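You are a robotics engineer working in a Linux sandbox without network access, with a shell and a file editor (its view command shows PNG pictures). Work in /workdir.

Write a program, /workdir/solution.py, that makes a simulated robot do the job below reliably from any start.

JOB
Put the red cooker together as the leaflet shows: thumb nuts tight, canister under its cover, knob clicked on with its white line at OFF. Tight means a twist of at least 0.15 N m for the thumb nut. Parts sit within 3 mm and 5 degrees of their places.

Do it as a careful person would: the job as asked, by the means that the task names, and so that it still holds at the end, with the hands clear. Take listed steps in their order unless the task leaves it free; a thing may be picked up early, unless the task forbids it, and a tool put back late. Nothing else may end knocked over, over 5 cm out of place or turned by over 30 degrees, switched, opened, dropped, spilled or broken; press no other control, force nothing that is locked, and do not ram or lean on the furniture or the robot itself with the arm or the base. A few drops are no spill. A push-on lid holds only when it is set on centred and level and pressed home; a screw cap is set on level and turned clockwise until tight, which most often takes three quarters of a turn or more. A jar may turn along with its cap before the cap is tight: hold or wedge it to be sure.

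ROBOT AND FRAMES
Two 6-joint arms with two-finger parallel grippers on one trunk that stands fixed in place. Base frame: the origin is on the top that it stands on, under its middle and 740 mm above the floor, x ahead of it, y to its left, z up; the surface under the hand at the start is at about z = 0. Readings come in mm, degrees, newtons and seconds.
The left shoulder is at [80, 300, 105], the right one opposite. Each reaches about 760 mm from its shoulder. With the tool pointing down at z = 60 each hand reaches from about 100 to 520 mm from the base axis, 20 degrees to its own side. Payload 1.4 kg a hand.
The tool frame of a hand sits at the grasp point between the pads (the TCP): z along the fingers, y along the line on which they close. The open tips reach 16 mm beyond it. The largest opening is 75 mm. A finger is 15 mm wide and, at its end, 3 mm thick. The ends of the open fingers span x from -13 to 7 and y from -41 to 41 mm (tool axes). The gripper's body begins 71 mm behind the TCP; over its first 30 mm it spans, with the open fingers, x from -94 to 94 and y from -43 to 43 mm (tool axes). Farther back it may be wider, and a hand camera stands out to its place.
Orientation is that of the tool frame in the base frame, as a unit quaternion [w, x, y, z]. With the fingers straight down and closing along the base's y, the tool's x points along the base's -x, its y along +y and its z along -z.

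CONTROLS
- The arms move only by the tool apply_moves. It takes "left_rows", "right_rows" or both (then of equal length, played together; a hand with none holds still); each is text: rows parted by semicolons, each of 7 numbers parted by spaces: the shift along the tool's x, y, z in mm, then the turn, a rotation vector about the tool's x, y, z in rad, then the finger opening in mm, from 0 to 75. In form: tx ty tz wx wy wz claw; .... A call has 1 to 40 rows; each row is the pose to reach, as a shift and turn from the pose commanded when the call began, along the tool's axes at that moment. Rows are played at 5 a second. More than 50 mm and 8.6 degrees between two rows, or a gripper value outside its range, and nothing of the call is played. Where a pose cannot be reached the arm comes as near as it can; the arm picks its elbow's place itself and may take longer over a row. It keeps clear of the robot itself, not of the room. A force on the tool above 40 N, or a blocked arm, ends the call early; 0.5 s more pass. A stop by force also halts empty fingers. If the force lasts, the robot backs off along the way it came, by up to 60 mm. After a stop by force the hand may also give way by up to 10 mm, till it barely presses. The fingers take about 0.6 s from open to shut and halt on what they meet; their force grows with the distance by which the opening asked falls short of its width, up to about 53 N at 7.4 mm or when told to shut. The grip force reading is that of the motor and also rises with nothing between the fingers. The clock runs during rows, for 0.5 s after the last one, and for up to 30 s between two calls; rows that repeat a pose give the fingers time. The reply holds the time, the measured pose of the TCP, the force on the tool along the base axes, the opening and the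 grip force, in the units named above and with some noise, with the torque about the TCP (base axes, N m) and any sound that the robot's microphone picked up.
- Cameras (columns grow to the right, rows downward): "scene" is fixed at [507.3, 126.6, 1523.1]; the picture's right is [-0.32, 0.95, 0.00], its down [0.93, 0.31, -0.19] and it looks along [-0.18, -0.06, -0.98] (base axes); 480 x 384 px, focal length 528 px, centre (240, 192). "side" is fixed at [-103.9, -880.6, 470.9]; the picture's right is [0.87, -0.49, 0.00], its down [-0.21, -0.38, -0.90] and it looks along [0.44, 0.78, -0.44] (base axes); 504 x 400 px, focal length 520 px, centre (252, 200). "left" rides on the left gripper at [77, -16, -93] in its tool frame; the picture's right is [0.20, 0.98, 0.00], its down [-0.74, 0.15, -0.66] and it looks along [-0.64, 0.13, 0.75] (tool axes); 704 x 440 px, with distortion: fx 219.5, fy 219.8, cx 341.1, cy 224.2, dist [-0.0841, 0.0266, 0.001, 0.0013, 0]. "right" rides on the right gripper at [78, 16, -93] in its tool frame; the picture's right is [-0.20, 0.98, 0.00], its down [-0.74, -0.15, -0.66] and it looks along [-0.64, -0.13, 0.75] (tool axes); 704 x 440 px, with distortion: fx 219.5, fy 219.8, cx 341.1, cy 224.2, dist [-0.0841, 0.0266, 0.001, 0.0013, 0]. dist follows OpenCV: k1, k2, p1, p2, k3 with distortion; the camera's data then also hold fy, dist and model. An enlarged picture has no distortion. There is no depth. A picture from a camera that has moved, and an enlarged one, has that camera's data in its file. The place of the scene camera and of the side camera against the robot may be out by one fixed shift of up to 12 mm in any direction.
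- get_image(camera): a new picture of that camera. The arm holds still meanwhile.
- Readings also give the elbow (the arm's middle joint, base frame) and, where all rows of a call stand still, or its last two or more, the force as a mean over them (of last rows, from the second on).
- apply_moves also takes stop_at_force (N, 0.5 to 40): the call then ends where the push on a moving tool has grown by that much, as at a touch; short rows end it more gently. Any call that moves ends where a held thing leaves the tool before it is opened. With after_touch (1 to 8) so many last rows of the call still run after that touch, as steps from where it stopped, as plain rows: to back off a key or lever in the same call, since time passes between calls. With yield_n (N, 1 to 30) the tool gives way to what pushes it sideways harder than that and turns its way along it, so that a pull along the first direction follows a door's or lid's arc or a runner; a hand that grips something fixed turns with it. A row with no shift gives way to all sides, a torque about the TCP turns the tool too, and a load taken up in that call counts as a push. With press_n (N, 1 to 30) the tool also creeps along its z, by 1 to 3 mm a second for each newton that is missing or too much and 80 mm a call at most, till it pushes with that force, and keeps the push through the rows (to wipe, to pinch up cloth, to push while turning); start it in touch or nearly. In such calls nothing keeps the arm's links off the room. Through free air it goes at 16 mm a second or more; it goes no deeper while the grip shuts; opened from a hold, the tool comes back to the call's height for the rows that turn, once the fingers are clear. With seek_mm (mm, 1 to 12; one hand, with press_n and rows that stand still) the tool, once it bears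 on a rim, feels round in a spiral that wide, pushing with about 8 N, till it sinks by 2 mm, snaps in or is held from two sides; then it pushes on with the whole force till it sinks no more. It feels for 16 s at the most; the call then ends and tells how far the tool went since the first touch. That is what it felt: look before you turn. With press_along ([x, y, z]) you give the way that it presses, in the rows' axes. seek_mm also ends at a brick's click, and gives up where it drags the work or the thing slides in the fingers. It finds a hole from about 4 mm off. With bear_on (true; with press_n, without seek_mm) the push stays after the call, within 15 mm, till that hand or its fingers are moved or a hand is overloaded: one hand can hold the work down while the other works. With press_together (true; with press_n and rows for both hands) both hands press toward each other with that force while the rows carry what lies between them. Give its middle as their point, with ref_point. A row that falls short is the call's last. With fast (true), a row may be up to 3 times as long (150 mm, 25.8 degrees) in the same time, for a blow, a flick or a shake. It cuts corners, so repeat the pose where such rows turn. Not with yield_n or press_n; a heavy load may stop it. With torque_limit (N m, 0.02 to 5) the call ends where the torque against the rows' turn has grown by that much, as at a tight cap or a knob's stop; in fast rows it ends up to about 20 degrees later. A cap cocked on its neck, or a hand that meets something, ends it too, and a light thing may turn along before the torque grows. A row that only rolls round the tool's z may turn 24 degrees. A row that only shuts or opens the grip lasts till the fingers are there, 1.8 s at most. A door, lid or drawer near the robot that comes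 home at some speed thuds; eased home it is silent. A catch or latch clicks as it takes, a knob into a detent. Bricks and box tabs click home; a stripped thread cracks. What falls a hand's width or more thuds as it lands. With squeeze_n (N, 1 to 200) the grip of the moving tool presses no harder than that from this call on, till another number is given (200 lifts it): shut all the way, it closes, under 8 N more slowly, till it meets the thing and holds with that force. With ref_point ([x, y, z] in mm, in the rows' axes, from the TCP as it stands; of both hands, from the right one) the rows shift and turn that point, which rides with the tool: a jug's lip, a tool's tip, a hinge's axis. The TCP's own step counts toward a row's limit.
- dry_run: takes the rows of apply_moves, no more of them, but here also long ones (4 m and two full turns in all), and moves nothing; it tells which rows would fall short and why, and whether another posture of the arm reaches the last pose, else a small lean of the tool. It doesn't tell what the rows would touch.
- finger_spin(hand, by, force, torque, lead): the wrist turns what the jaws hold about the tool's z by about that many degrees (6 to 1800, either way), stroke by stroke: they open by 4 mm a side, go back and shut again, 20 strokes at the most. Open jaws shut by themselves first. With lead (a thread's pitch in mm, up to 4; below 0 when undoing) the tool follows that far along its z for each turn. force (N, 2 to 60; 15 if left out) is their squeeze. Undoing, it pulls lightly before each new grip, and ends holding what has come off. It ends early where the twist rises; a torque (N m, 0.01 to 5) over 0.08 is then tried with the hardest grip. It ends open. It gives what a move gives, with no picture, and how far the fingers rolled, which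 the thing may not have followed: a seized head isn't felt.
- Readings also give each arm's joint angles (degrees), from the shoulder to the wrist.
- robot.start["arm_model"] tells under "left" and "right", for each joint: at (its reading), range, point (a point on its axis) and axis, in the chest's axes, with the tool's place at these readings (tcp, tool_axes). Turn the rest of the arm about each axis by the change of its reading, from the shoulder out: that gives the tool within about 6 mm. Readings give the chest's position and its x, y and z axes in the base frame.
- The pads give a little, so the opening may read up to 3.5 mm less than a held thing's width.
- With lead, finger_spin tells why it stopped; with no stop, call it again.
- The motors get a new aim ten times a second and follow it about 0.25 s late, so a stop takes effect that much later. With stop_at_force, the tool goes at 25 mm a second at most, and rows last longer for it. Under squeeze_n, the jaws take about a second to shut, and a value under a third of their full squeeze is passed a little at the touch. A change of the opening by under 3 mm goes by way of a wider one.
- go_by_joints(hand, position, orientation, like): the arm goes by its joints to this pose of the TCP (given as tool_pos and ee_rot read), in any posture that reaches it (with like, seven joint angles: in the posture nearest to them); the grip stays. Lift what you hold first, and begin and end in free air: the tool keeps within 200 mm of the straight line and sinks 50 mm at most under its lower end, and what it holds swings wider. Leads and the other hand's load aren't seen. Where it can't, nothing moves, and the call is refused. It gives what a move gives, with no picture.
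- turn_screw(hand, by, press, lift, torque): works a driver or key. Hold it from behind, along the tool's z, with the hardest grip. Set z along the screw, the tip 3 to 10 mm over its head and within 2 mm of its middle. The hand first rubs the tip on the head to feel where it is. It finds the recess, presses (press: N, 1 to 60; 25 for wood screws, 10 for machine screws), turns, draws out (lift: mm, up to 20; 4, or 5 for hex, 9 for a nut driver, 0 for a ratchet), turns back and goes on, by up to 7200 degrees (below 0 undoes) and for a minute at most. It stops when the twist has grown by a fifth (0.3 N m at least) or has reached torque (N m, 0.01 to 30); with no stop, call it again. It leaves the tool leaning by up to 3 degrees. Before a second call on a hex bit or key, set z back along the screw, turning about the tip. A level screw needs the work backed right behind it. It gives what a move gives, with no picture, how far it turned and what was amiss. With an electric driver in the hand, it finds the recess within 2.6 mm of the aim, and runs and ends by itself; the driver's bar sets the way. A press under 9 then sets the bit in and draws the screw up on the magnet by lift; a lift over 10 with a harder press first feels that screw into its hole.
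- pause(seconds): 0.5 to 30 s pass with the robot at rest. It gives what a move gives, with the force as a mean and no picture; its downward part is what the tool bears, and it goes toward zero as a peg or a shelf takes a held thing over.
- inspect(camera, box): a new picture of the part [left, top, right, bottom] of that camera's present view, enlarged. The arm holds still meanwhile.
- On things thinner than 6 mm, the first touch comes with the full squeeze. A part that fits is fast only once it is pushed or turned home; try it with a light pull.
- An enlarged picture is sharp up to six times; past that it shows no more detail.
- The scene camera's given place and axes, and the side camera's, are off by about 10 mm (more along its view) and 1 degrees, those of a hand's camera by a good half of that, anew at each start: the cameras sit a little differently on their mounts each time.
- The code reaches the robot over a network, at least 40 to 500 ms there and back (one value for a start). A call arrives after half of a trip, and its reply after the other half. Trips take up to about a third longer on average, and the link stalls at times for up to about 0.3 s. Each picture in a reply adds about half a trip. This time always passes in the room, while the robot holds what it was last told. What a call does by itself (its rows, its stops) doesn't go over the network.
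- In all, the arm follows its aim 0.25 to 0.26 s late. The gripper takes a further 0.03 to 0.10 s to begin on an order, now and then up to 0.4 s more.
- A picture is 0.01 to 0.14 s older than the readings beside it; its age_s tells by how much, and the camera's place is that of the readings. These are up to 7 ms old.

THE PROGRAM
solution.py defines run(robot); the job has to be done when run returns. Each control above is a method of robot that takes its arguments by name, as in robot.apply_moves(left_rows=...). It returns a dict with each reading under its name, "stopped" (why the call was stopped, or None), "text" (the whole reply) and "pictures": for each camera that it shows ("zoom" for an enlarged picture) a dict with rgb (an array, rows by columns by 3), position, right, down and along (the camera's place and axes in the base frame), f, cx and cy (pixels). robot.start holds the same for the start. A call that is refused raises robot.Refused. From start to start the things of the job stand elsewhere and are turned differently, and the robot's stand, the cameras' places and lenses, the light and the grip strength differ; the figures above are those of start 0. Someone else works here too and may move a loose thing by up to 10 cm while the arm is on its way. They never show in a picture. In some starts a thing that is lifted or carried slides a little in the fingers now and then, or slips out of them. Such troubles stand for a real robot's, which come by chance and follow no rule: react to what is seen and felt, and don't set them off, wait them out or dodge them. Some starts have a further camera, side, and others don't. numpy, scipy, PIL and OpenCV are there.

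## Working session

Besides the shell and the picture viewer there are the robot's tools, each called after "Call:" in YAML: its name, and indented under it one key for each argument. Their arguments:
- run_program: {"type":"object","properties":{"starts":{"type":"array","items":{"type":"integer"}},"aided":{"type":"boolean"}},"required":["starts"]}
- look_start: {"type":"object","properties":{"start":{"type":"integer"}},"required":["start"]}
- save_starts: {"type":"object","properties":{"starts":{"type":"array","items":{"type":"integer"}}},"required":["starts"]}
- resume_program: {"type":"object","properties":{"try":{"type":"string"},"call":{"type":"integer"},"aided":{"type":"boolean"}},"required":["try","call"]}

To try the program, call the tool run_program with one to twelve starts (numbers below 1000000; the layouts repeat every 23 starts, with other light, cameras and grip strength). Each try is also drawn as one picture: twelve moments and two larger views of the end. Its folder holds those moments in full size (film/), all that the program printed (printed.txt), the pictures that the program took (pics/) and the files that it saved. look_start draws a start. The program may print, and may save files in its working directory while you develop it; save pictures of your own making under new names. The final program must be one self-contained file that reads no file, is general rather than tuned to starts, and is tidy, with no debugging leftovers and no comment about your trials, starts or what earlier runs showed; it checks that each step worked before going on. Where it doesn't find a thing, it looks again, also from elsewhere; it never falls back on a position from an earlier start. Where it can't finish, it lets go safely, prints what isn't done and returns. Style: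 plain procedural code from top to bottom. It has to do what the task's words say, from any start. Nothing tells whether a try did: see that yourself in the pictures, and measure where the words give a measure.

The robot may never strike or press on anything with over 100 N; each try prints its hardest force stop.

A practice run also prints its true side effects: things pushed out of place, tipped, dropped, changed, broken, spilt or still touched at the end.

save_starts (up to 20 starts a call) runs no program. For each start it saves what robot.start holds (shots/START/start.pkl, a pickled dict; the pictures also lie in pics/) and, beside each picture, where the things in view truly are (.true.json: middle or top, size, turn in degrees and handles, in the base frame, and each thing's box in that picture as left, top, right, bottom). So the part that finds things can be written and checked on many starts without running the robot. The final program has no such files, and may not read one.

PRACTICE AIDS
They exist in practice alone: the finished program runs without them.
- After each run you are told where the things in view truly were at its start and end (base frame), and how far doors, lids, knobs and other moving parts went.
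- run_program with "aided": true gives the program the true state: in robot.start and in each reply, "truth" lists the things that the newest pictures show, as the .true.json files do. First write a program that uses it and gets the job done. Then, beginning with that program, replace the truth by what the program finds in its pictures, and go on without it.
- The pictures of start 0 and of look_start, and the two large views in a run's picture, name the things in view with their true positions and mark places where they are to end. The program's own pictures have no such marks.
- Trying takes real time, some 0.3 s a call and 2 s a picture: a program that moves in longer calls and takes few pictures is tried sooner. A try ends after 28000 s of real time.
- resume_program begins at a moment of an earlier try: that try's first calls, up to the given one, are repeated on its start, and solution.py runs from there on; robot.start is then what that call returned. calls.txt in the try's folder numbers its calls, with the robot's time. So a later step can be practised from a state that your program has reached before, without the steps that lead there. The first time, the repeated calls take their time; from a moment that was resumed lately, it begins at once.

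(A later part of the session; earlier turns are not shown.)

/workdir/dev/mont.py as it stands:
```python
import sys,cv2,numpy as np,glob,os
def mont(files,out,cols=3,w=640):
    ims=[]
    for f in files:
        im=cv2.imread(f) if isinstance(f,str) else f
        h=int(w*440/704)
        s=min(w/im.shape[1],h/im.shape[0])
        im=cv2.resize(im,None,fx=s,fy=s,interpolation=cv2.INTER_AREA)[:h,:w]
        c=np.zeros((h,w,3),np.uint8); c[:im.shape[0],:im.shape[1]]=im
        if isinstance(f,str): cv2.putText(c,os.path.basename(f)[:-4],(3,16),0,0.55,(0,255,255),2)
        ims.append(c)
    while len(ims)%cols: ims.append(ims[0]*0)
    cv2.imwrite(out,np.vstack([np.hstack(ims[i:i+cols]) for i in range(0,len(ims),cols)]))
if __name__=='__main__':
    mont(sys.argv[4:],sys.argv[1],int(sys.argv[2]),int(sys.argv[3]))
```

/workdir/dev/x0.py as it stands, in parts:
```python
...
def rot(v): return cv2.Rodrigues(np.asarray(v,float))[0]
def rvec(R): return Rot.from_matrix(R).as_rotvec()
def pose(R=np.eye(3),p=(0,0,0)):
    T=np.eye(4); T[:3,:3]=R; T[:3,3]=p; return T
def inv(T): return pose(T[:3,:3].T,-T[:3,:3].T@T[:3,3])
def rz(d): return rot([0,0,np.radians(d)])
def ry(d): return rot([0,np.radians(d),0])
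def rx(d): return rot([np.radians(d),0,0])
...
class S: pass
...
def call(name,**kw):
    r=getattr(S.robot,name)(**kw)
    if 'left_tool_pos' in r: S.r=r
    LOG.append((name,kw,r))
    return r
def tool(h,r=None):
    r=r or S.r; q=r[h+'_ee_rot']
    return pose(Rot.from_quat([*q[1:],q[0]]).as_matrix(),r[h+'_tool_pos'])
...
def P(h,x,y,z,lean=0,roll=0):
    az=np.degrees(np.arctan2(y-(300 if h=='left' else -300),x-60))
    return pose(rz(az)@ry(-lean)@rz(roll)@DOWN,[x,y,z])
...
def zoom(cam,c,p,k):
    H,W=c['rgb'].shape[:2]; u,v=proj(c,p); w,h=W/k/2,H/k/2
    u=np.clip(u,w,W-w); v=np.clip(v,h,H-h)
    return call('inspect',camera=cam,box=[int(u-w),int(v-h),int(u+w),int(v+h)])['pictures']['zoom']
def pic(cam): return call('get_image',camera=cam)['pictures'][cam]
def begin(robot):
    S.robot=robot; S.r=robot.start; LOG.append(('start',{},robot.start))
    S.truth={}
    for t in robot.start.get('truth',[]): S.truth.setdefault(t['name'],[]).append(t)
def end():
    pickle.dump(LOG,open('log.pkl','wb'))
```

View /workdir/tmp/a.png

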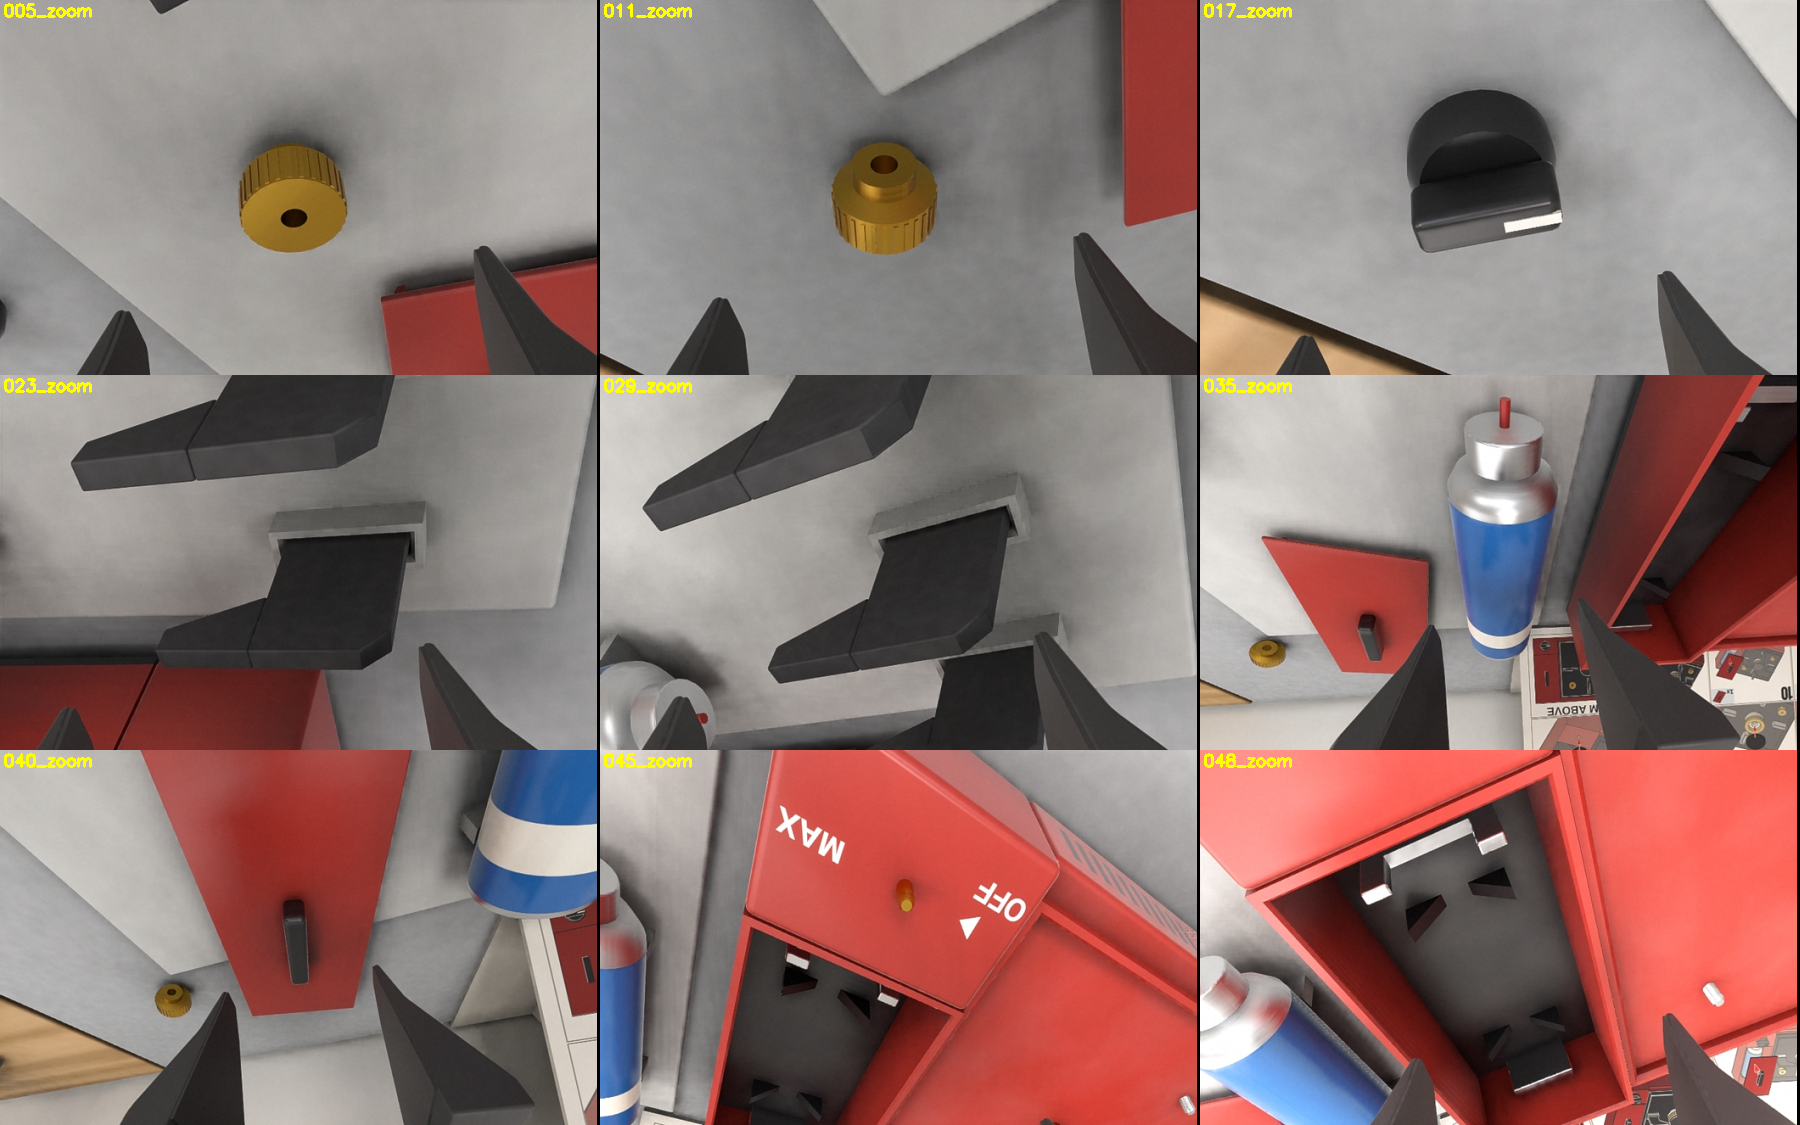

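View /workdir/tmp/b.png

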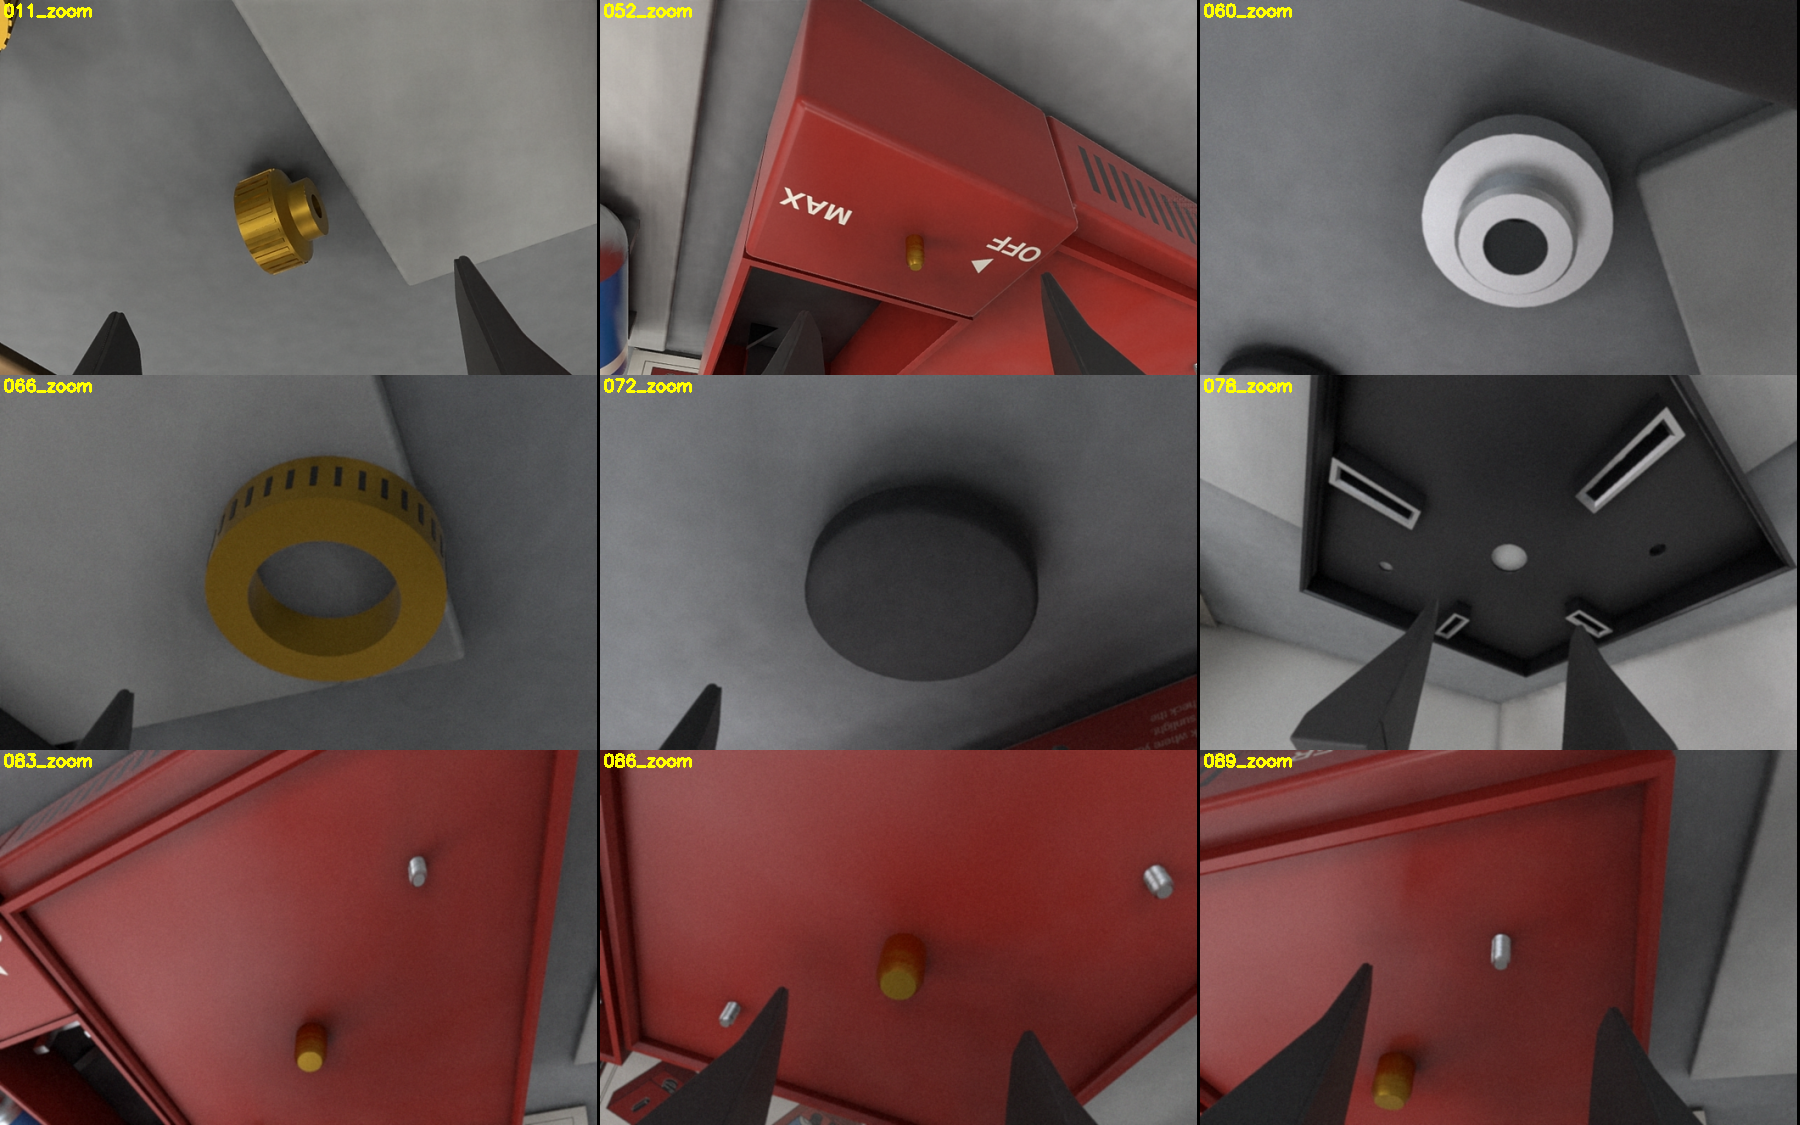

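```bash
cd /workdir/dev && cat > k1.py <<'EOF'
from x0 import *
np.set_printoptions(precision=2,suppress=True,linewidth=200)
L=pickle.load(open('../runs/005_start2/log.pkl','rb'))
def fk(h,q):
    s=1 if h=='left' else -1
    a,b,_,c,d,e,f=q
    T=pose(rz(-s*a),[60,300*s,105])@pose(ry(b),[20,0,0])@pose(ry(c),[0,0,264])@pose(ry(d),[-60,0,245])
    T=T@pose(rx(-s*(e-90)),[-40,0,74])@pose(rz(-s*f),[40,0,35.5])@pose(p=[44,0,131])
    return T
from scipy.optimize import least_squares
D=[(h,r[h+'_joint angles'],tool(h,r)) for n,k,r in L for h in('left','right') if h+'_rows' in k]
def fk2(h,q,p):
    s=1 if h=='left' else -1
    a,b,_,c,d,e,f=q
    T=pose(rz(-s*a),[60,300*s,105])@pose(ry(b),[20,0,0])@pose(ry(c),[0,0,264])@pose(ry(d),[-60,0,245])
    return T@pose(rx(-s*(e-90)),[0,p[5],p[0]])@pose(rz(-s*f),[p[1],0,p[2]])@pose(p=[p[3],p[4],0])
def res(p): return np.concatenate([fk2(h,q,p)[:3,3]-T[:3,3] for h,q,T in D])
o=least_squares(res,[74,0,166,44,0,0]); print(o.x,np.abs(o.fun).max(),o.fun.std())
print(np.max([np.degrees(np.abs(rvec((inv(fk2(h,q,o.x))@T)[:3,:3]))) for h,q,T in D],0))
cmd={h:tool(h,L[0][2]) for h in('left','right')}
for n,k,r in L[:60]:
    for h in cmd:
        if h+'_rows' in k:
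            v=np.array(k[h+'_rows'].split(';')[-1].split(),float)
            cmd[h]=cmd[h]@pose(rot(v[3:6]),v[:3]); T=tool(h,r)
            print(h,T[:3,3],T[:3,3]-cmd[h][:3,3],np.degrees(rvec(T[:3,:3]@cmd[h][:3,:3].T)),r[h+'_force'],r[h+'_moment'],[l for l in r['text'].split('\n') if ':' not in l or 'short' in l])
print(L[3][2]['text'][-400:]); print(L[4][2].keys(),L[5][2].keys())
EOF
python3 k1.py
```

```text
[ 73.25   0.08 167.04  43.91   0.02   0.06] 0.7163671683484836 0.21764446326635056
[0.15 0.15 0.15]
right [ 391.3 -296.   138. ] [-8.1  0.8 -2. ] [ 0.44  2.05 -0.44] [2.3, -0.3, 1.2] [0.07, 0.08, -0.05] []
right [ 335.6 -342.1  142. ] [4.16 3.22 2.06] [ 0.33 -0.63 -0.12] [2.6, -0.7, 2.2] [0.07, -0.09, -0.06] []
right [ 308.5 -341.7   69.4] [-9.57  5.94 -0.69] [ 0.8   1.54 -0.26] [-0.2, 0.9, 0.5] [0.03, 0.08, -0.04] []
right [ 319.8 -344.9  138.6] [ 3.63  1.76 -2.06] [ 0.21 -1.29 -0.2 ] [-0.4, -0.1, -1.8] [0.03, -0.07, -0.04] []
right [ 517.7 -429.8  139.3] [6.05 0.26 1.32] [-0.15 -1.79  0.76] [-7.7, 3.2, -3.6] [0.02, -0.03, 0.06] []
right [ 499.9 -424.1   63.2] [-6.84  4.93 -3.6 ] [0.85 2.17 1.  ] [8.6, -1.6, 0.9] [0.06, 0.07, 0.08] []
right [ 511.3 -424.5  141.7] [ 7.46  3.37 -1.84] [ 0.06 -0.42  0.53] [1.5, -1.4, -1.8] [0.02, -0.12, 0.06] []
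right [ 326.5 -479.3  142.5] [ 3.45  0.41 -0.73] [-0.33 -0.33 -0.75] [2.9, -2.2, 0.8] [-0.06, -0.02, -0.04] []
right [ 319.1 -475.9   68.1] [-7.99  2.02 -0.62] [ 0.94  1.64 -0.73] [-0.6, 0.9, 0.8] [-0.01, 0.07, -0.07] []
right [ 330.1 -481.   141.3] [ 5.07 -4.25  0.72] [-0.87 -0.83  0.46] [-1.3, -1.1, -2.6] [-0.08, -0.04, 0.02] []
right [ 219.1 -182.7  144.1] [-0.23 -0.78 -1.2 ] [ 0.42 -0.12  0.81] [-0.5, -1.3, -1.3] [0.0, -0.01, 0.04] []
right [ 218.9 -187.5   89. ] [-3.14 -0.84 -1.23] [ 0.16  1.42 -1.52] [1.3, 1.6, 1.9] [0.05, 0.06, -0.03] []
right [ 223.2 -187.6  140.4] [ 2.42 -1.06 -0.82] [-0.74 -1.16  1.44] [-1.0, 0.3, -3.3] [0.01, -0.07, 0.01] []
right [ 219.7 -231.5  140.5] [1.3  1.39 0.25] [-0.45 -1.02  0.63] [-2.3, -1.0, -3.3] [-0.04, -0.1, 0.01] []
right [ 215.9 -235.3   86.6] [-3.85 -0.29 -2.1 ] [ 0.67  0.92 -1.42] [2.0, 0.3, 1.1] [0.01, 0.07, -0.04] []
right [ 222.2 -234.9  142.3] [ 3.31 -0.51  0.21] [-0.8  -1.05  1.44] [0.7, 0.0, -2.7] [-0.04, -0.08, 0.04] []
right [ 389.6 -202.6  137.7] [2.13 0.06 0.51] [-0.4  -1.11  0.71] [-4.1, -0.1, -2.2] [-0.09, -0.01, 0.03] []
right [ 381.6 -200.4   93.1] [-5.44 -1.66  1.59] [-0.5   1.1   0.32] [-0.6, 0.4, 2.6] [-0.06, 0.04, 0.06] []
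right [ 387.2 -198.6  136. ] [ 1.06  0.54 -2.4 ] [ 0.33 -0.08 -0.13] [0.5, -0.7, -4.1] [0.03, -0.05, 0.0] []
right [ 486.1 -312.5  142.7] [ 5.9   0.8  -0.23] [-0.03 -1.05  0.3 ] [-7.6, 0.1, -2.9] [0.04, -0.06, 0.07] []
right [ 467.1 -312.5   74.3] [-6.77  1.24 -2.04] [-0.09  1.92  0.77] [6.6, -0.6, 0.2] [-0.01, 0.06, 0.05] []
right [ 474.8 -314.2  159.2] [ 3.8  -0.34 -2.79] [-0.33 -0.62  0.72] [-0.5, 0.0, -2.4] [-0.03, -0.07, 0.03] []
right [285.4 -79.  174.7] [ 3.11 -2.65 -1.51] [ 0.68 -0.64  0.67] [-3.7, -3.6, -3.5] [0.01, -0.07, 0.07] []
right [337.4 -81.  131.7] [-1.98 -3.44  0.82] [-0.78 -0.14  1.84] [-0.7, -1.1, 0.8] [-0.06, 0.0, 0.08] []
right [252.3 -84.  109.9] [-2.42 -1.46  0.59] [ 0.09  1.47 -1.16] [2.4, 2.5, 1.5] [-0.01, 0.06, -0.03] []
right [255.7 -75.7 200.1] [3.28 6.72 0.72] [ 1.65 -0.16 -0.49] [0.1, -1.2, -2.2] [0.1, 0.03, -0.01] []
right [ 201.2 -505.7  209.6] [ 0.81  1.31 -2.06] [0.62 0.14 1.08] [-0.4, 2.4, -3.0] [0.12, 0.03, 0.06] []
left [391.3 295.  137.5] [-7.3  -1.48 -2.3 ] [-0.8   2.16  0.57] [4.3, 0.0, 1.5] [-0.06, 0.07, 0.03] []
left [ 95.9 478.1 132.2] [-3.32 -4.42 -1.34] [-0.59  0.7   0.99] [-0.8, -2.1, -2.6] [-0.04, 0.01, 0.07] []
left [ 93.2 477.6  75.8] [-0.91 -5.58  6.52] [-1.   -0.53  0.44] [0.4, 2.5, 2.3] [-0.07, -0.02, 0.02] ["left hand out of reach, approached as far as the arm can: row 2 (row 2: the arm would meet the robot's body; short by 7.0 mm and 0.0 degrees)"]
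left [ 97.  486.8 139.3] [2.3  4.75 5.83] [ 0.91 -0.91 -0.08] [-0.9, -0.7, -2.1] [0.04, -0.04, -0.03] []
left [107.4 338.3 142.4] [-10.87 210.96   2.98] [ 1.14 -4.38 89.7 ] [2.1, 0.1, -1.1] [-0.03, -0.05, -0.01] ['left hand out of reach, approached as far as the arm can: row 8 (row 8: joint 4 at its end (1 is at the shoulder); short by 7.0 mm and 3.0 degrees)']
left [106.9 339.  142.5] [199.43 222.53  71.1 ] [  0.93  -7.67 179.53] [1.3, 0.4, -2.1] [-0.02, -0.08, 0.02] ["left hand out of reach, approached as far as the arm can: row 1 (row 1: the arm would meet the robot's body; short by 19.0 mm and 7.0 degrees)"]
left [104.8 337.9 141.7] [197.36 221.22  72.79] [  2.48  -7.55 164.63] [-1.0, 1.9, 1.9] [-0.08, 0.01, -0.07] ["left hand out of reach, approached as far as the arm can: row 2 (row 2: the arm would meet the robot's body; short by 1.0 mm and 7.0 degrees)"]
left [105.1 338.  141.7] [538.09 227.34  60.81] [   0.13    9.52 -162.57] [-1.0, 2.4, 2.3] [-0.1, 0.0, -0.08] ["left hand out of reach, approached as far as the arm can: row 1 (row 1: the arm would meet the robot's body; short by 39.0 mm and 4.0 degrees)"]
0.154, 0.083, 0.984, -0.012]
right_force: [-0.2, 0.9, 0.5]
right_moment: [0.03, 0.08, -0.04]
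right_finger_gap: 75.0
right_grasp_force: 0.1
right_joint angles: [-9.6, -10.0, 0.0, 126.0, 46.2, 89.9, 0.1]
right_elbow: [33.8, -295.9, 364.9]
right joints allow a turn about the tool's z of: [120.0, -120.0]
chest position: [0.0, -0.1, 105.2]
chest axes: [[1.0, 0.0, 0.0], [0.0, 1.0, 0.0], [0.0, 0.0, 1.0]]
dict_keys(['stopped', 'text', 'taken', 'truth', 'pictures']) dict_keys(['stopped', 'text', '3.35 times; it has an f, cx and cy of its own', 'truth', 'pictures'])
```

```bash
cd /workdir/dev && cat > e2.py <<'EOF'
def fk(h,q):
    s=1 if h=='left' else -1
    a,b,c,d,e,f=q
    T=pose(rz(-s*a),[60,300*s,105])@pose(ry(b),[20,0,0])@pose(ry(c),[0,0,264])@pose(ry(d),[-60,0,245])
    return T@pose(rx(-s*(e-90)),[0,0,73.3])@pose(rz(-s*f),[0,0,167])@pose(p=[44,0,0])
def Q(h): return np.delete(S.r[h+'_joint angles'],2)
def ik(h,T,q):
    from scipy.optimize import least_squares
    def res(q):
        D=inv(T)@fk(h,q); return np.r_[D[:3,3],200*rvec(D[:3,:3])]
    lo=np.array([-145,-85,16,-87,5,-117]); hi=np.array([145,115,172,87,175,117])
    o=least_squares(res,np.clip(q,lo+.1,hi-.1),bounds=(lo,hi))
    return o.x,np.abs(o.fun).max()
CMD={}
def play(h,qs,gap=75,**kw):
    T0=inv(fk(h,CMD[h])); rows=[]
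    for q in qs:
        D=T0@fk(h,q); rows.append(' '.join('%.5f'%v for v in [*D[:3,3],*rvec(D[:3,:3]),gap]))
    r=call('apply_moves',**{h+'_rows':'; '.join(rows)},**kw); CMD[h]=np.array(qs[-1]); r['qcmd']=CMD[h]
    if r['stopped'] or 'out of reach' in r['text']: print('STOP',r['stopped'],[l for l in r['text'].split('\n') if 'reach' in l])
    return r
def goq(h,q,gap=75):
    q0=CMD[h]; n=1
    while True:
        qs=[q0+(q-q0)*k/n for k in range(n+1)]; Ts=[fk(h,a) for a in qs]
        Ds=[inv(a)@b for a,b in zip(Ts,Ts[1:])]
        if max(max(np.linalg.norm(D[:3,3])/45,np.degrees(np.linalg.norm(rvec(D[:3,:3])))/8) for D in Ds)<=1: break
        n+=1
    return play(h,qs[1:]+[q],gap)
def goT(h,T,gap=75):
    q,e=ik(h,T,CMD[h])
    if e>1: return None
    return goq(h,q,gap)
def box(cam,u,v,k):
    w,h=352/k,220/k
    return call('inspect',camera=cam,box=[int(u-w),int(v-h),int(u+w),int(v+h)])['pictures']['zoom']
EOF
cat > e3.py <<'EOF'
def run(robot):
    begin(robot)
    rng=np.random.default_rng(int(S.truth['red cooker'][0]['centre'][0]))
    for h in('left','right'): CMD[h]=Q(h)
    cx,cy,_=S.truth['red cooker'][0]['centre']
    try:
        park={'left':np.array([-60,-20,90,70,90,0.]),'right':np.array([-60,-20,90,70,90,0.])}
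        for h in park:
            q=CMD[h].copy(); q[1:]=park[h][1:]; goq(h,q); goq(h,park[h])
        for cam in('scene','side'):
            c=pic(cam)
            zoom(cam,c,[cx,cy,50],2.5)
            for n in S.truth:
                if 'board' not in n and 'leaf' not in n: zoom(cam,c,S.truth[n][0]['centre'],6 if S.truth[n][0]['size'][1]<100 else 4)
        for h in('left','right'):
            for g in (75,40,10,0):
                play(h,[CMD[h]]*3,g); box(h,341,215,3 if g>20 else 6)
            n=0
            while n<14:
                T=P(h,cx+rng.uniform(-110,60),cy+rng.uniform(-150,150),rng.uniform(125,190),rng.uniform(0,35),rng.uniform(-90,90))
                q,e=ik(h,T,park[h]*[0,1,1,1,1,1])
                if e>1: continue
                goq(h,q); n+=1
                box(h,341,165,1.35)
                if n%4==0: pic(h); box(h,341,200,3)
                if n in(5,10):
                    for d in [0.3]*6+[-0.3]*10+[0.1]*2: play(h,[CMD[h]+d*np.array([1,-1,-1,-1,1,1])]*2)
                    for A in (2,3):
                        for rep in range(2):
                            q=CMD[h]+rng.uniform(-1,1,6)*.5-[0,0,0,1.5,0,0]
                            play(h,[q+A*(-1)**k*(1-k/10)*np.array([.3,.3,.3,1,1,1]) for k in range(11)]+[q])
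            goq(h,park[h])
    finally:
        end()
EOF
cat x0.py e2.py e3.py > ../solution.py
```

```text
(no output)
```

Call:
run_program:
  starts: [0,3,5]
  aided: true

```text
start 0: the program crashed; ended at 69 s after 69 calls; force stops 0; side effects: none; picture: runs/006_start0/film.png
truly, at the start (base frame, mm): red cooker middle [385.0, 38.0, 42.0], turned -92.0 degrees; drip pan middle [420.0, 350.0, 19.0], turned -87.0 degrees; burner base middle [298.0, 531.0, 13.0], turned -132.0 degrees; flame ring middle [177.0, 445.0, 12.0], turned 180.0 degrees; burner cap middle [154.0, 210.0, 8.0], turned 160.0 degrees; pot prong middle [272.0, -187.0, 34.0], turned 180.0 degrees; pot prong middle [272.0, -234.0, 34.0], turned 180.0 degrees; pot prong middle [272.0, -281.0, 34.0], turned 180.0 degrees; pot prong middle [272.0, -328.0, 34.0], turned 180.0 degrees; blue gas canister middle [440.0, -199.0, 37.0], turned -90.0 degrees; canister cover middle [440.0, -302.0, 21.0], turned -90.0 degrees; thumb nut middle [231.0, -501.0, 9.0], turned 105.0 degrees; thumb nut middle [349.0, -496.0, 9.0], turned -52.0 degrees; control knob middle [209.0, -395.0, 21.0], turned 8.0 degrees; slotted draining board middle [375.0, -287.0, 13.0], turned -90.0 degrees; grey draining board middle [368.0, 349.0, 4.0], turned -89.0 degrees
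truly, at the end (base frame, mm): red cooker middle [385.0, 38.0, 42.0], turned -92.0 degrees; drip pan middle [420.0, 350.0, 19.0], turned -87.0 degrees; burner base middle [298.0, 531.0, 13.0], turned -132.0 degrees; flame ring middle [177.0, 445.0, 12.0], turned 180.0 degrees; burner cap middle [154.0, 210.0, 8.0], turned 160.0 degrees; pot prong middle [272.0, -187.0, 34.0], turned 180.0 degrees; pot prong middle [272.0, -234.0, 34.0], turned 180.0 degrees; pot prong middle [272.0, -281.0, 34.0], turned 180.0 degrees; pot prong middle [272.0, -328.0, 34.0], turned 180.0 degrees; blue gas canister middle [440.0, -199.0, 37.0], turned -90.0 degrees; canister cover middle [440.0, -302.0, 21.0], turned -90.0 degrees; thumb nut middle [231.0, -501.0, 9.0], turned 105.0 degrees; thumb nut middle [349.0, -496.0, 9.0], turned -52.0 degrees; control knob middle [209.0, -395.0, 21.0], turned 8.0 degrees; grey draining board middle [368.0, 349.0, 4.0], turned -89.0 degrees; cooker leaflet middle [650.0, 33.0, 133.0], turned -90.0 degrees
Traceback (most recent call last):
  File "solution.py", line 117, in run
    play(h,[q+A*(-1)**k*(1-k/10)*np.array([.3,.3,.3,1,1,1]) for k in range(11)]+[q])
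    ~~~~^^^^^^^^^^^^^^^^^^^^^^^^^^^^^^^^^^^^^^^^^^^^^^^^^^^^^^^^^^^^^^^^^^^^^^^^^^^^
  File "solution.py", line 69, in play
    r=call('apply_moves',**{h+'_rows':'; '.join(rows)},**kw); CMD[h]=np.array(qs[-1]); r['qcmd']=CMD[h]
  File "solution.py", line 15, in call
    r=getattr(S.robot,name)(**kw)
Refused: row 2 steps farther than a row can; nothing moved

start 3: the program crashed; ended at 85 s after 69 calls; force stops 0; side effects: none; picture: runs/006_start3/film.png
truly, at the start (base frame, mm): red cooker middle [266.0, 35.0, 42.0], turned 4.0 degrees; drip pan middle [428.0, 418.0, 19.0], turned -99.0 degrees; burner base middle [261.0, 489.0, 19.0], turned -76.0 degrees; flame ring middle [237.0, 378.0, 15.0], turned 79.0 degrees; burner cap middle [209.0, 288.0, 16.0], turned -74.0 degrees; pot prong middle [271.0, -174.0, 34.0], turned 178.0 degrees; pot prong middle [270.0, -221.0, 34.0], turned 178.0 degrees; pot prong middle [268.0, -268.0, 34.0], turned 178.0 degrees; pot prong middle [267.0, -315.0, 34.0], turned 178.0 degrees; blue gas canister middle [439.0, -192.0, 37.0], turned -92.0 degrees; canister cover middle [459.0, -351.0, 21.0], turned -89.0 degrees; thumb nut middle [424.0, -503.0, 9.0], turned 150.0 degrees; thumb nut middle [586.0, -445.0, 9.0], turned -101.0 degrees; control knob middle [198.0, -393.0, 21.0], turned -7.0 degrees; grey draining board middle [364.0, 345.0, 4.0], turned -94.0 degrees; slotted draining board middle [371.0, -278.0, 13.0], turned -92.0 degrees
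truly, at the end (base frame, mm): red cooker middle [266.0, 35.0, 42.0], turned 4.0 degrees; drip pan middle [428.0, 418.0, 19.0], turned -99.0 degrees; burner base middle [261.0, 489.0, 19.0], turned -76.0 degrees; flame ring middle [237.0, 378.0, 15.0], turned 79.0 degrees; burner cap middle [209.0, 288.0, 16.0], turned -74.0 degrees; pot prong middle [271.0, -174.0, 34.0], turned 178.0 degrees; pot prong middle [270.0, -221.0, 34.0], turned 178.0 degrees; pot prong middle [268.0, -268.0, 34.0], turned 178.0 degrees; pot prong middle [267.0, -315.0, 34.0], turned 178.0 degrees; blue gas canister middle [439.0, -192.0, 37.0], turned -92.0 degrees; canister cover middle [459.0, -351.0, 21.0], turned -89.0 degrees; thumb nut middle [424.0, -503.0, 9.0], turned 150.0 degrees; thumb nut middle [586.0, -445.0, 9.0], turned -101.0 degrees; control knob middle [198.0, -393.0, 21.0], turned -7.0 degrees; grey draining board middle [364.0, 345.0, 4.0], turned -94.0 degrees; slotted draining board middle [371.0, -278.0, 13.0], turned -92.0 degrees
Traceback (most recent call last):
  File "solution.py", line 117, in run
    play(h,[q+A*(-1)**k*(1-k/10)*np.array([.3,.3,.3,1,1,1]) for k in range(11)]+[q])
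    ~~~~^^^^^^^^^^^^^^^^^^^^^^^^^^^^^^^^^^^^^^^^^^^^^^^^^^^^^^^^^^^^^^^^^^^^^^^^^^^^
  File "solution.py", line 69, in play
    r=call('apply_moves',**{h+'_rows':'; '.join(rows)},**kw); CMD[h]=np.array(qs[-1]); r['qcmd']=CMD[h]
  File "solution.py", line 15, in call
    r=getattr(S.robot,name)(**kw)
Refused: row 2 steps farther than a row can; nothing moved

start 5: the program crashed; ended at 60 s after 69 calls; force stops 0; side effects: none; picture: runs/006_start5/film.png
truly, at the start (base frame, mm): red cooker middle [359.0, 21.0, 42.0], turned 7.0 degrees; drip pan middle [450.0, 447.0, 19.0], turned -4.0 degrees; burner base middle [271.0, 490.0, 19.0], turned -165.0 degrees; flame ring middle [466.0, 262.0, 15.0], turned -51.0 degrees; burner cap middle [227.0, 394.0, 16.0], turned 178.0 degrees; pot prong middle [262.0, -172.0, 34.0], turned 178.0 degrees; pot prong middle [260.0, -219.0, 34.0], turned 178.0 degrees; pot prong middle [258.0, -266.0, 34.0], turned 178.0 degrees; pot prong middle [256.0, -313.0, 34.0], turned 178.0 degrees; blue gas canister middle [429.0, -191.0, 37.0], turned -92.0 degrees; canister cover middle [425.0, -294.0, 21.0], turned -92.0 degrees; thumb nut middle [348.0, -485.0, 9.0], turned -57.0 degrees; thumb nut middle [531.0, -463.0, 9.0], turned -67.0 degrees; control knob middle [253.0, -442.0, 13.0], turned 109.0 degrees; slotted draining board middle [361.0, -276.0, 13.0], turned -92.0 degrees; grey draining board middle [375.0, 353.0, 4.0], turned -90.0 degrees
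truly, at the end (base frame, mm): red cooker middle [359.0, 21.0, 42.0], turned 7.0 degrees; drip pan middle [450.0, 447.0, 19.0], turned -4.0 degrees; burner base middle [271.0, 490.0, 19.0], turned -165.0 degrees; flame ring middle [466.0, 262.0, 15.0], turned -51.0 degrees; burner cap middle [227.0, 394.0, 16.0], turned 178.0 degrees; pot prong middle [262.0, -172.0, 34.0], turned 178.0 degrees; pot prong middle [260.0, -219.0, 34.0], turned 178.0 degrees; pot prong middle [258.0, -266.0, 34.0], turned 178.0 degrees; pot prong middle [256.0, -313.0, 34.0], turned 178.0 degrees; blue gas canister middle [429.0, -191.0, 37.0], turned -92.0 degrees; canister cover middle [425.0, -294.0, 21.0], turned -92.0 degrees; thumb nut middle [348.0, -485.0, 9.0], turned -57.0 degrees; thumb nut middle [531.0, -463.0, 9.0], turned -67.0 degrees; control knob middle [253.0, -442.0, 13.0], turned 109.0 degrees; slotted draining board middle [361.0, -276.0, 13.0], turned -92.0 degrees; cooker leaflet middle [650.0, 33.0, 133.0], turned -90.0 degrees
Traceback (most recent call last):
  File "solution.py", line 117, in run
    play(h,[q+A*(-1)**k*(1-k/10)*np.array([.3,.3,.3,1,1,1]) for k in range(11)]+[q])
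    ~~~~^^^^^^^^^^^^^^^^^^^^^^^^^^^^^^^^^^^^^^^^^^^^^^^^^^^^^^^^^^^^^^^^^^^^^^^^^^^^
  File "solution.py", line 69, in play
    r=call('apply_moves',**{h+'_rows':'; '.join(rows)},**kw); CMD[h]=np.array(qs[-1]); r['qcmd']=CMD[h]
  File "solution.py", line 15, in call
    r=getattr(S.robot,name)(**kw)
Refused: row 2 steps farther than a row can; nothing moved
```

```bash
cd /workdir/dev && sed -i 's/for A in (2,3):/for A in (1.2,2):/' e3.py && cat x0.py e2.py e3.py > ../solution.py
```

```text
(no output)
```

Call:
run_program:
  starts: [0,5]
  aided: true

```text
start 0: the program ran to its end; ended at 275 s after 202 calls; force stops 0; side effects: none; picture: runs/007_start0/film.png
truly, at the start (base frame, mm): red cooker middle [385.0, 38.0, 42.0], turned -92.0 degrees; drip pan middle [420.0, 350.0, 19.0], turned -87.0 degrees; burner base middle [298.0, 531.0, 13.0], turned -132.0 degrees; flame ring middle [177.0, 445.0, 12.0], turned 180.0 degrees; burner cap middle [154.0, 210.0, 8.0], turned 160.0 degrees; pot prong middle [272.0, -187.0, 34.0], turned 180.0 degrees; pot prong middle [272.0, -234.0, 34.0], turned 180.0 degrees; pot prong middle [272.0, -281.0, 34.0], turned 180.0 degrees; pot prong middle [272.0, -328.0, 34.0], turned 180.0 degrees; blue gas canister middle [440.0, -199.0, 37.0], turned -90.0 degrees; canister cover middle [440.0, -302.0, 21.0], turned -90.0 degrees; thumb nut middle [231.0, -501.0, 9.0], turned 105.0 degrees; thumb nut middle [349.0, -496.0, 9.0], turned -52.0 degrees; control knob middle [209.0, -395.0, 21.0], turned 8.0 degrees; slotted draining board middle [375.0, -287.0, 13.0], turned -90.0 degrees; grey draining board middle [368.0, 349.0, 4.0], turned -89.0 degrees
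truly, at the end (base frame, mm): red cooker middle [385.0, 38.0, 42.0], turned -92.0 degrees; drip pan middle [420.0, 350.0, 19.0], turned -87.0 degrees; burner base middle [298.0, 531.0, 13.0], turned -132.0 degrees; flame ring middle [177.0, 445.0, 12.0], turned 180.0 degrees; burner cap middle [154.0, 210.0, 8.0], turned 160.0 degrees; pot prong middle [272.0, -187.0, 34.0], turned 180.0 degrees; pot prong middle [272.0, -234.0, 34.0], turned 180.0 degrees; pot prong middle [272.0, -281.0, 34.0], turned 180.0 degrees; pot prong middle [272.0, -328.0, 34.0], turned 180.0 degrees; blue gas canister middle [440.0, -199.0, 37.0], turned -90.0 degrees; canister cover middle [440.0, -302.0, 21.0], turned -90.0 degrees; thumb nut middle [231.0, -501.0, 9.0], turned 105.0 degrees; thumb nut middle [349.0, -496.0, 9.0], turned -52.0 degrees; control knob middle [209.0, -395.0, 21.0], turned 8.0 degrees; grey draining board middle [368.0, 349.0, 4.0], turned -89.0 degrees; slotted draining board middle [375.0, -287.0, 13.0], turned -90.0 degrees

start 5: the program ran to its end; ended at 236 s after 202 calls; force stops 0; side effects: none; picture: runs/007_start5/film.png
truly, at the start (base frame, mm): red cooker middle [359.0, 21.0, 42.0], turned 7.0 degrees; drip pan middle [450.0, 447.0, 19.0], turned -4.0 degrees; burner base middle [271.0, 490.0, 19.0], turned -165.0 degrees; flame ring middle [466.0, 262.0, 15.0], turned -51.0 degrees; burner cap middle [227.0, 394.0, 16.0], turned 178.0 degrees; pot prong middle [262.0, -172.0, 34.0], turned 178.0 degrees; pot prong middle [260.0, -219.0, 34.0], turned 178.0 degrees; pot prong middle [258.0, -266.0, 34.0], turned 178.0 degrees; pot prong middle [256.0, -313.0, 34.0], turned 178.0 degrees; blue gas canister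 middle [429.0, -191.0, 37.0], turned -92.0 degrees; canister cover middle [425.0, -294.0, 21.0], turned -92.0 degrees; thumb nut middle [348.0, -485.0, 9.0], turned -57.0 degrees; thumb nut middle [531.0, -463.0, 9.0], turned -67.0 degrees; control knob middle [253.0, -442.0, 13.0], turned 109.0 degrees; slotted draining board middle [361.0, -276.0, 13.0], turned -92.0 degrees; grey draining board middle [375.0, 353.0, 4.0], turned -90.0 degrees
truly, at the end (base frame, mm): red cooker middle [359.0, 21.0, 42.0], turned 7.0 degrees; drip pan middle [450.0, 447.0, 19.0], turned -4.0 degrees; burner base middle [271.0, 490.0, 19.0], turned -165.0 degrees; flame ring middle [466.0, 262.0, 15.0], turned -51.0 degrees; burner cap middle [227.0, 394.0, 16.0], turned 178.0 degrees; pot prong middle [262.0, -172.0, 34.0], turned 178.0 degrees; pot prong middle [260.0, -219.0, 34.0], turned 178.0 degrees; pot prong middle [258.0, -266.0, 34.0], turned 178.0 degrees; pot prong middle [256.0, -313.0, 34.0], turned 178.0 degrees; blue gas canister middle [429.0, -191.0, 37.0], turned -92.0 degrees; canister cover middle [425.0, -294.0, 21.0], turned -92.0 degrees; thumb nut middle [348.0, -485.0, 9.0], turned -57.0 degrees; thumb nut middle [531.0, -463.0, 9.0], turned -67.0 degrees; control knob middle [253.0, -442.0, 13.0], turned 109.0 degrees; grey draining board middle [375.0, 353.0, 4.0], turned -90.0 degrees; slotted draining board middle [361.0, -276.0, 13.0], turned -92.0 degrees
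```

```bash
cd /workdir/dev && cat > k2.py <<'EOF'
from x0 import *
np.set_printoptions(precision=2,suppress=True,linewidth=200)
L=pickle.load(open('../runs/007_start0/log.pkl','rb'))
n=0
for i,(nm,k,r) in enumerate(L):
    if 'qcmd' in r and 43<i<70:
        h='left' if 'left_rows' in k else 'right'
        q=np.delete(r[h+'_joint angles'],2)
        print(i,len(k[h+'_rows'].split(';')),q,q-r['qcmd'],r[h+'_tool_pos'],r[h+'_force'])
EOF
python3 k2.py;  Z=($(ls ../runs/007_start0/pics/*zoom.png)); python3 mont.py ../tmp/a.png 4 480 ${Z[@]:0:3} ${Z[@]:11:1} ${Z[@]:14:8}
```

```text
47 11 [38.2 -0.4 94.9 67.6 88.3 52.2] [ 0.17  0.2  -0.09 -0.23  0.63 -0.51] [283.1, 73.8, 173.9] [3.4, -2.5, 3.5]
49 2 [38.3 -0.9 95.  67.5 88.3 52.6] [-0.03 -0.    0.31 -0.03  0.33 -0.41] [281.9, 74.0, 176.0] [2.4, -2.3, 0.2]
50 2 [38.7 -1.  94.6 67.5 88.3 53. ] [ 0.07  0.2   0.21  0.27  0.03 -0.31] [281.7, 71.2, 178.7] [0.9, 0.5, -1.6]
51 2 [38.9 -1.2 94.2 67.5 88.4 53.2] [-0.03  0.3   0.11  0.57 -0.17 -0.41] [281.9, 69.6, 181.9] [2.0, -0.7, -1.9]
52 2 [39.1 -1.7 94.  67.1 88.4 53.4] [-0.13  0.1   0.21  0.47 -0.47 -0.51] [282.0, 67.9, 185.6] [1.2, 0.4, -2.5]
53 2 [39.4 -1.8 93.4 67.  88.5 53.6] [-0.13  0.3  -0.09  0.67 -0.67 -0.61] [283.3, 65.6, 189.9] [-1.1, 2.7, -3.5]
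54 2 [40.  -2.2 93.3 66.6 89.4 54.3] [ 0.17  0.2   0.11  0.57 -0.07 -0.21] [283.4, 63.2, 192.7] [0.7, 1.1, -2.1]
55 2 [39.8 -2.2 93.4 66.5 89.4 54.3] [ 0.27 -0.1  -0.09  0.17  0.23  0.09] [284.5, 64.5, 192.0] [-0.2, 0.1, 1.4]
56 2 [39.4 -2.  93.8 66.5 89.3 54.3] [ 0.17 -0.2   0.01 -0.13  0.43  0.39] [285.0, 66.2, 189.0] [0.0, -0.5, 0.8]
57 2 [38.9 -1.7 94.  66.6 89.  54.1] [-0.03 -0.2  -0.09 -0.33  0.43  0.49] [285.6, 68.0, 186.1] [0.0, -0.7, 1.3]
58 2 [38.8 -1.4 94.3 66.7 88.9 53.9] [ 0.17 -0.2  -0.09 -0.53  0.63  0.59] [285.5, 69.2, 182.8] [-1.3, -1.0, 1.5]
59 2 [38.2 -1.1 94.4 67.3 88.3 53.6] [-0.13 -0.2  -0.29 -0.23  0.33  0.59] [285.1, 71.9, 180.0] [-1.3, -0.9, 1.1]
60 2 [38.  -0.7 94.8 67.4 88.1 53. ] [-0.03 -0.1  -0.19 -0.43  0.43  0.29] [284.4, 73.4, 176.3] [0.8, -1.4, 1.2]
61 2 [37.8 -0.3 95.  67.8 88.  53. ] [ 0.07 -0.   -0.29 -0.33  0.63  0.59] [283.1, 74.9, 172.7] [-0.7, -0.6, 1.7]
62 2 [37.4  0.  95.5 68.3 87.6 52.8] [-0.03 -0.   -0.09 -0.13  0.53  0.69] [281.4, 77.9, 168.4] [-4.0, 1.6, -2.9]
63 2 [37.1  0.3 95.7 68.4 87.2 52.2] [-0.03 -0.   -0.19 -0.33  0.43  0.39] [280.8, 78.9, 166.2] [1.3, -0.9, 2.4]
64 2 [36.8  0.5 96.1 68.6 87.  52. ] [-0.03 -0.1  -0.09 -0.43  0.53  0.49] [280.1, 81.1, 163.1] [-0.5, -1.1, 1.5]
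65 2 [36.8  0.5 96.1 68.7 86.9 51.9] [-0.13 -0.    0.01 -0.23  0.33  0.29] [279.4, 81.6, 162.8] [-3.3, 1.4, -2.0]
66 2 [37.   0.5 96.1 68.7 87.  52. ] [-0.03  0.1   0.11 -0.13  0.33  0.29] [279.0, 80.9, 163.5] [-1.6, 0.9, -2.1]
67 12 [37.2  0.6 96.  67.8 86.8 51.8] [ 0.04  0.19 -0.32  0.48  0.26  0.27] [281.0, 77.3, 164.0] [-2.2, 1.8, -1.5]
68 12 [37.4  0.2 96.3 66.  86.8 51.9] [-0.01  0.21 -0.33  0.4   0.02  0.15] [285.1, 72.6, 166.0] [-0.4, 0.8, -0.8]
69 12 [37.2 -0.1 96.4 63.8 86.6 52.1] [-0.24 -0.05  0.14  0.07  0.13  0.02] [292.2, 68.1, 169.2] [4.2, -3.9, 3.4]
```

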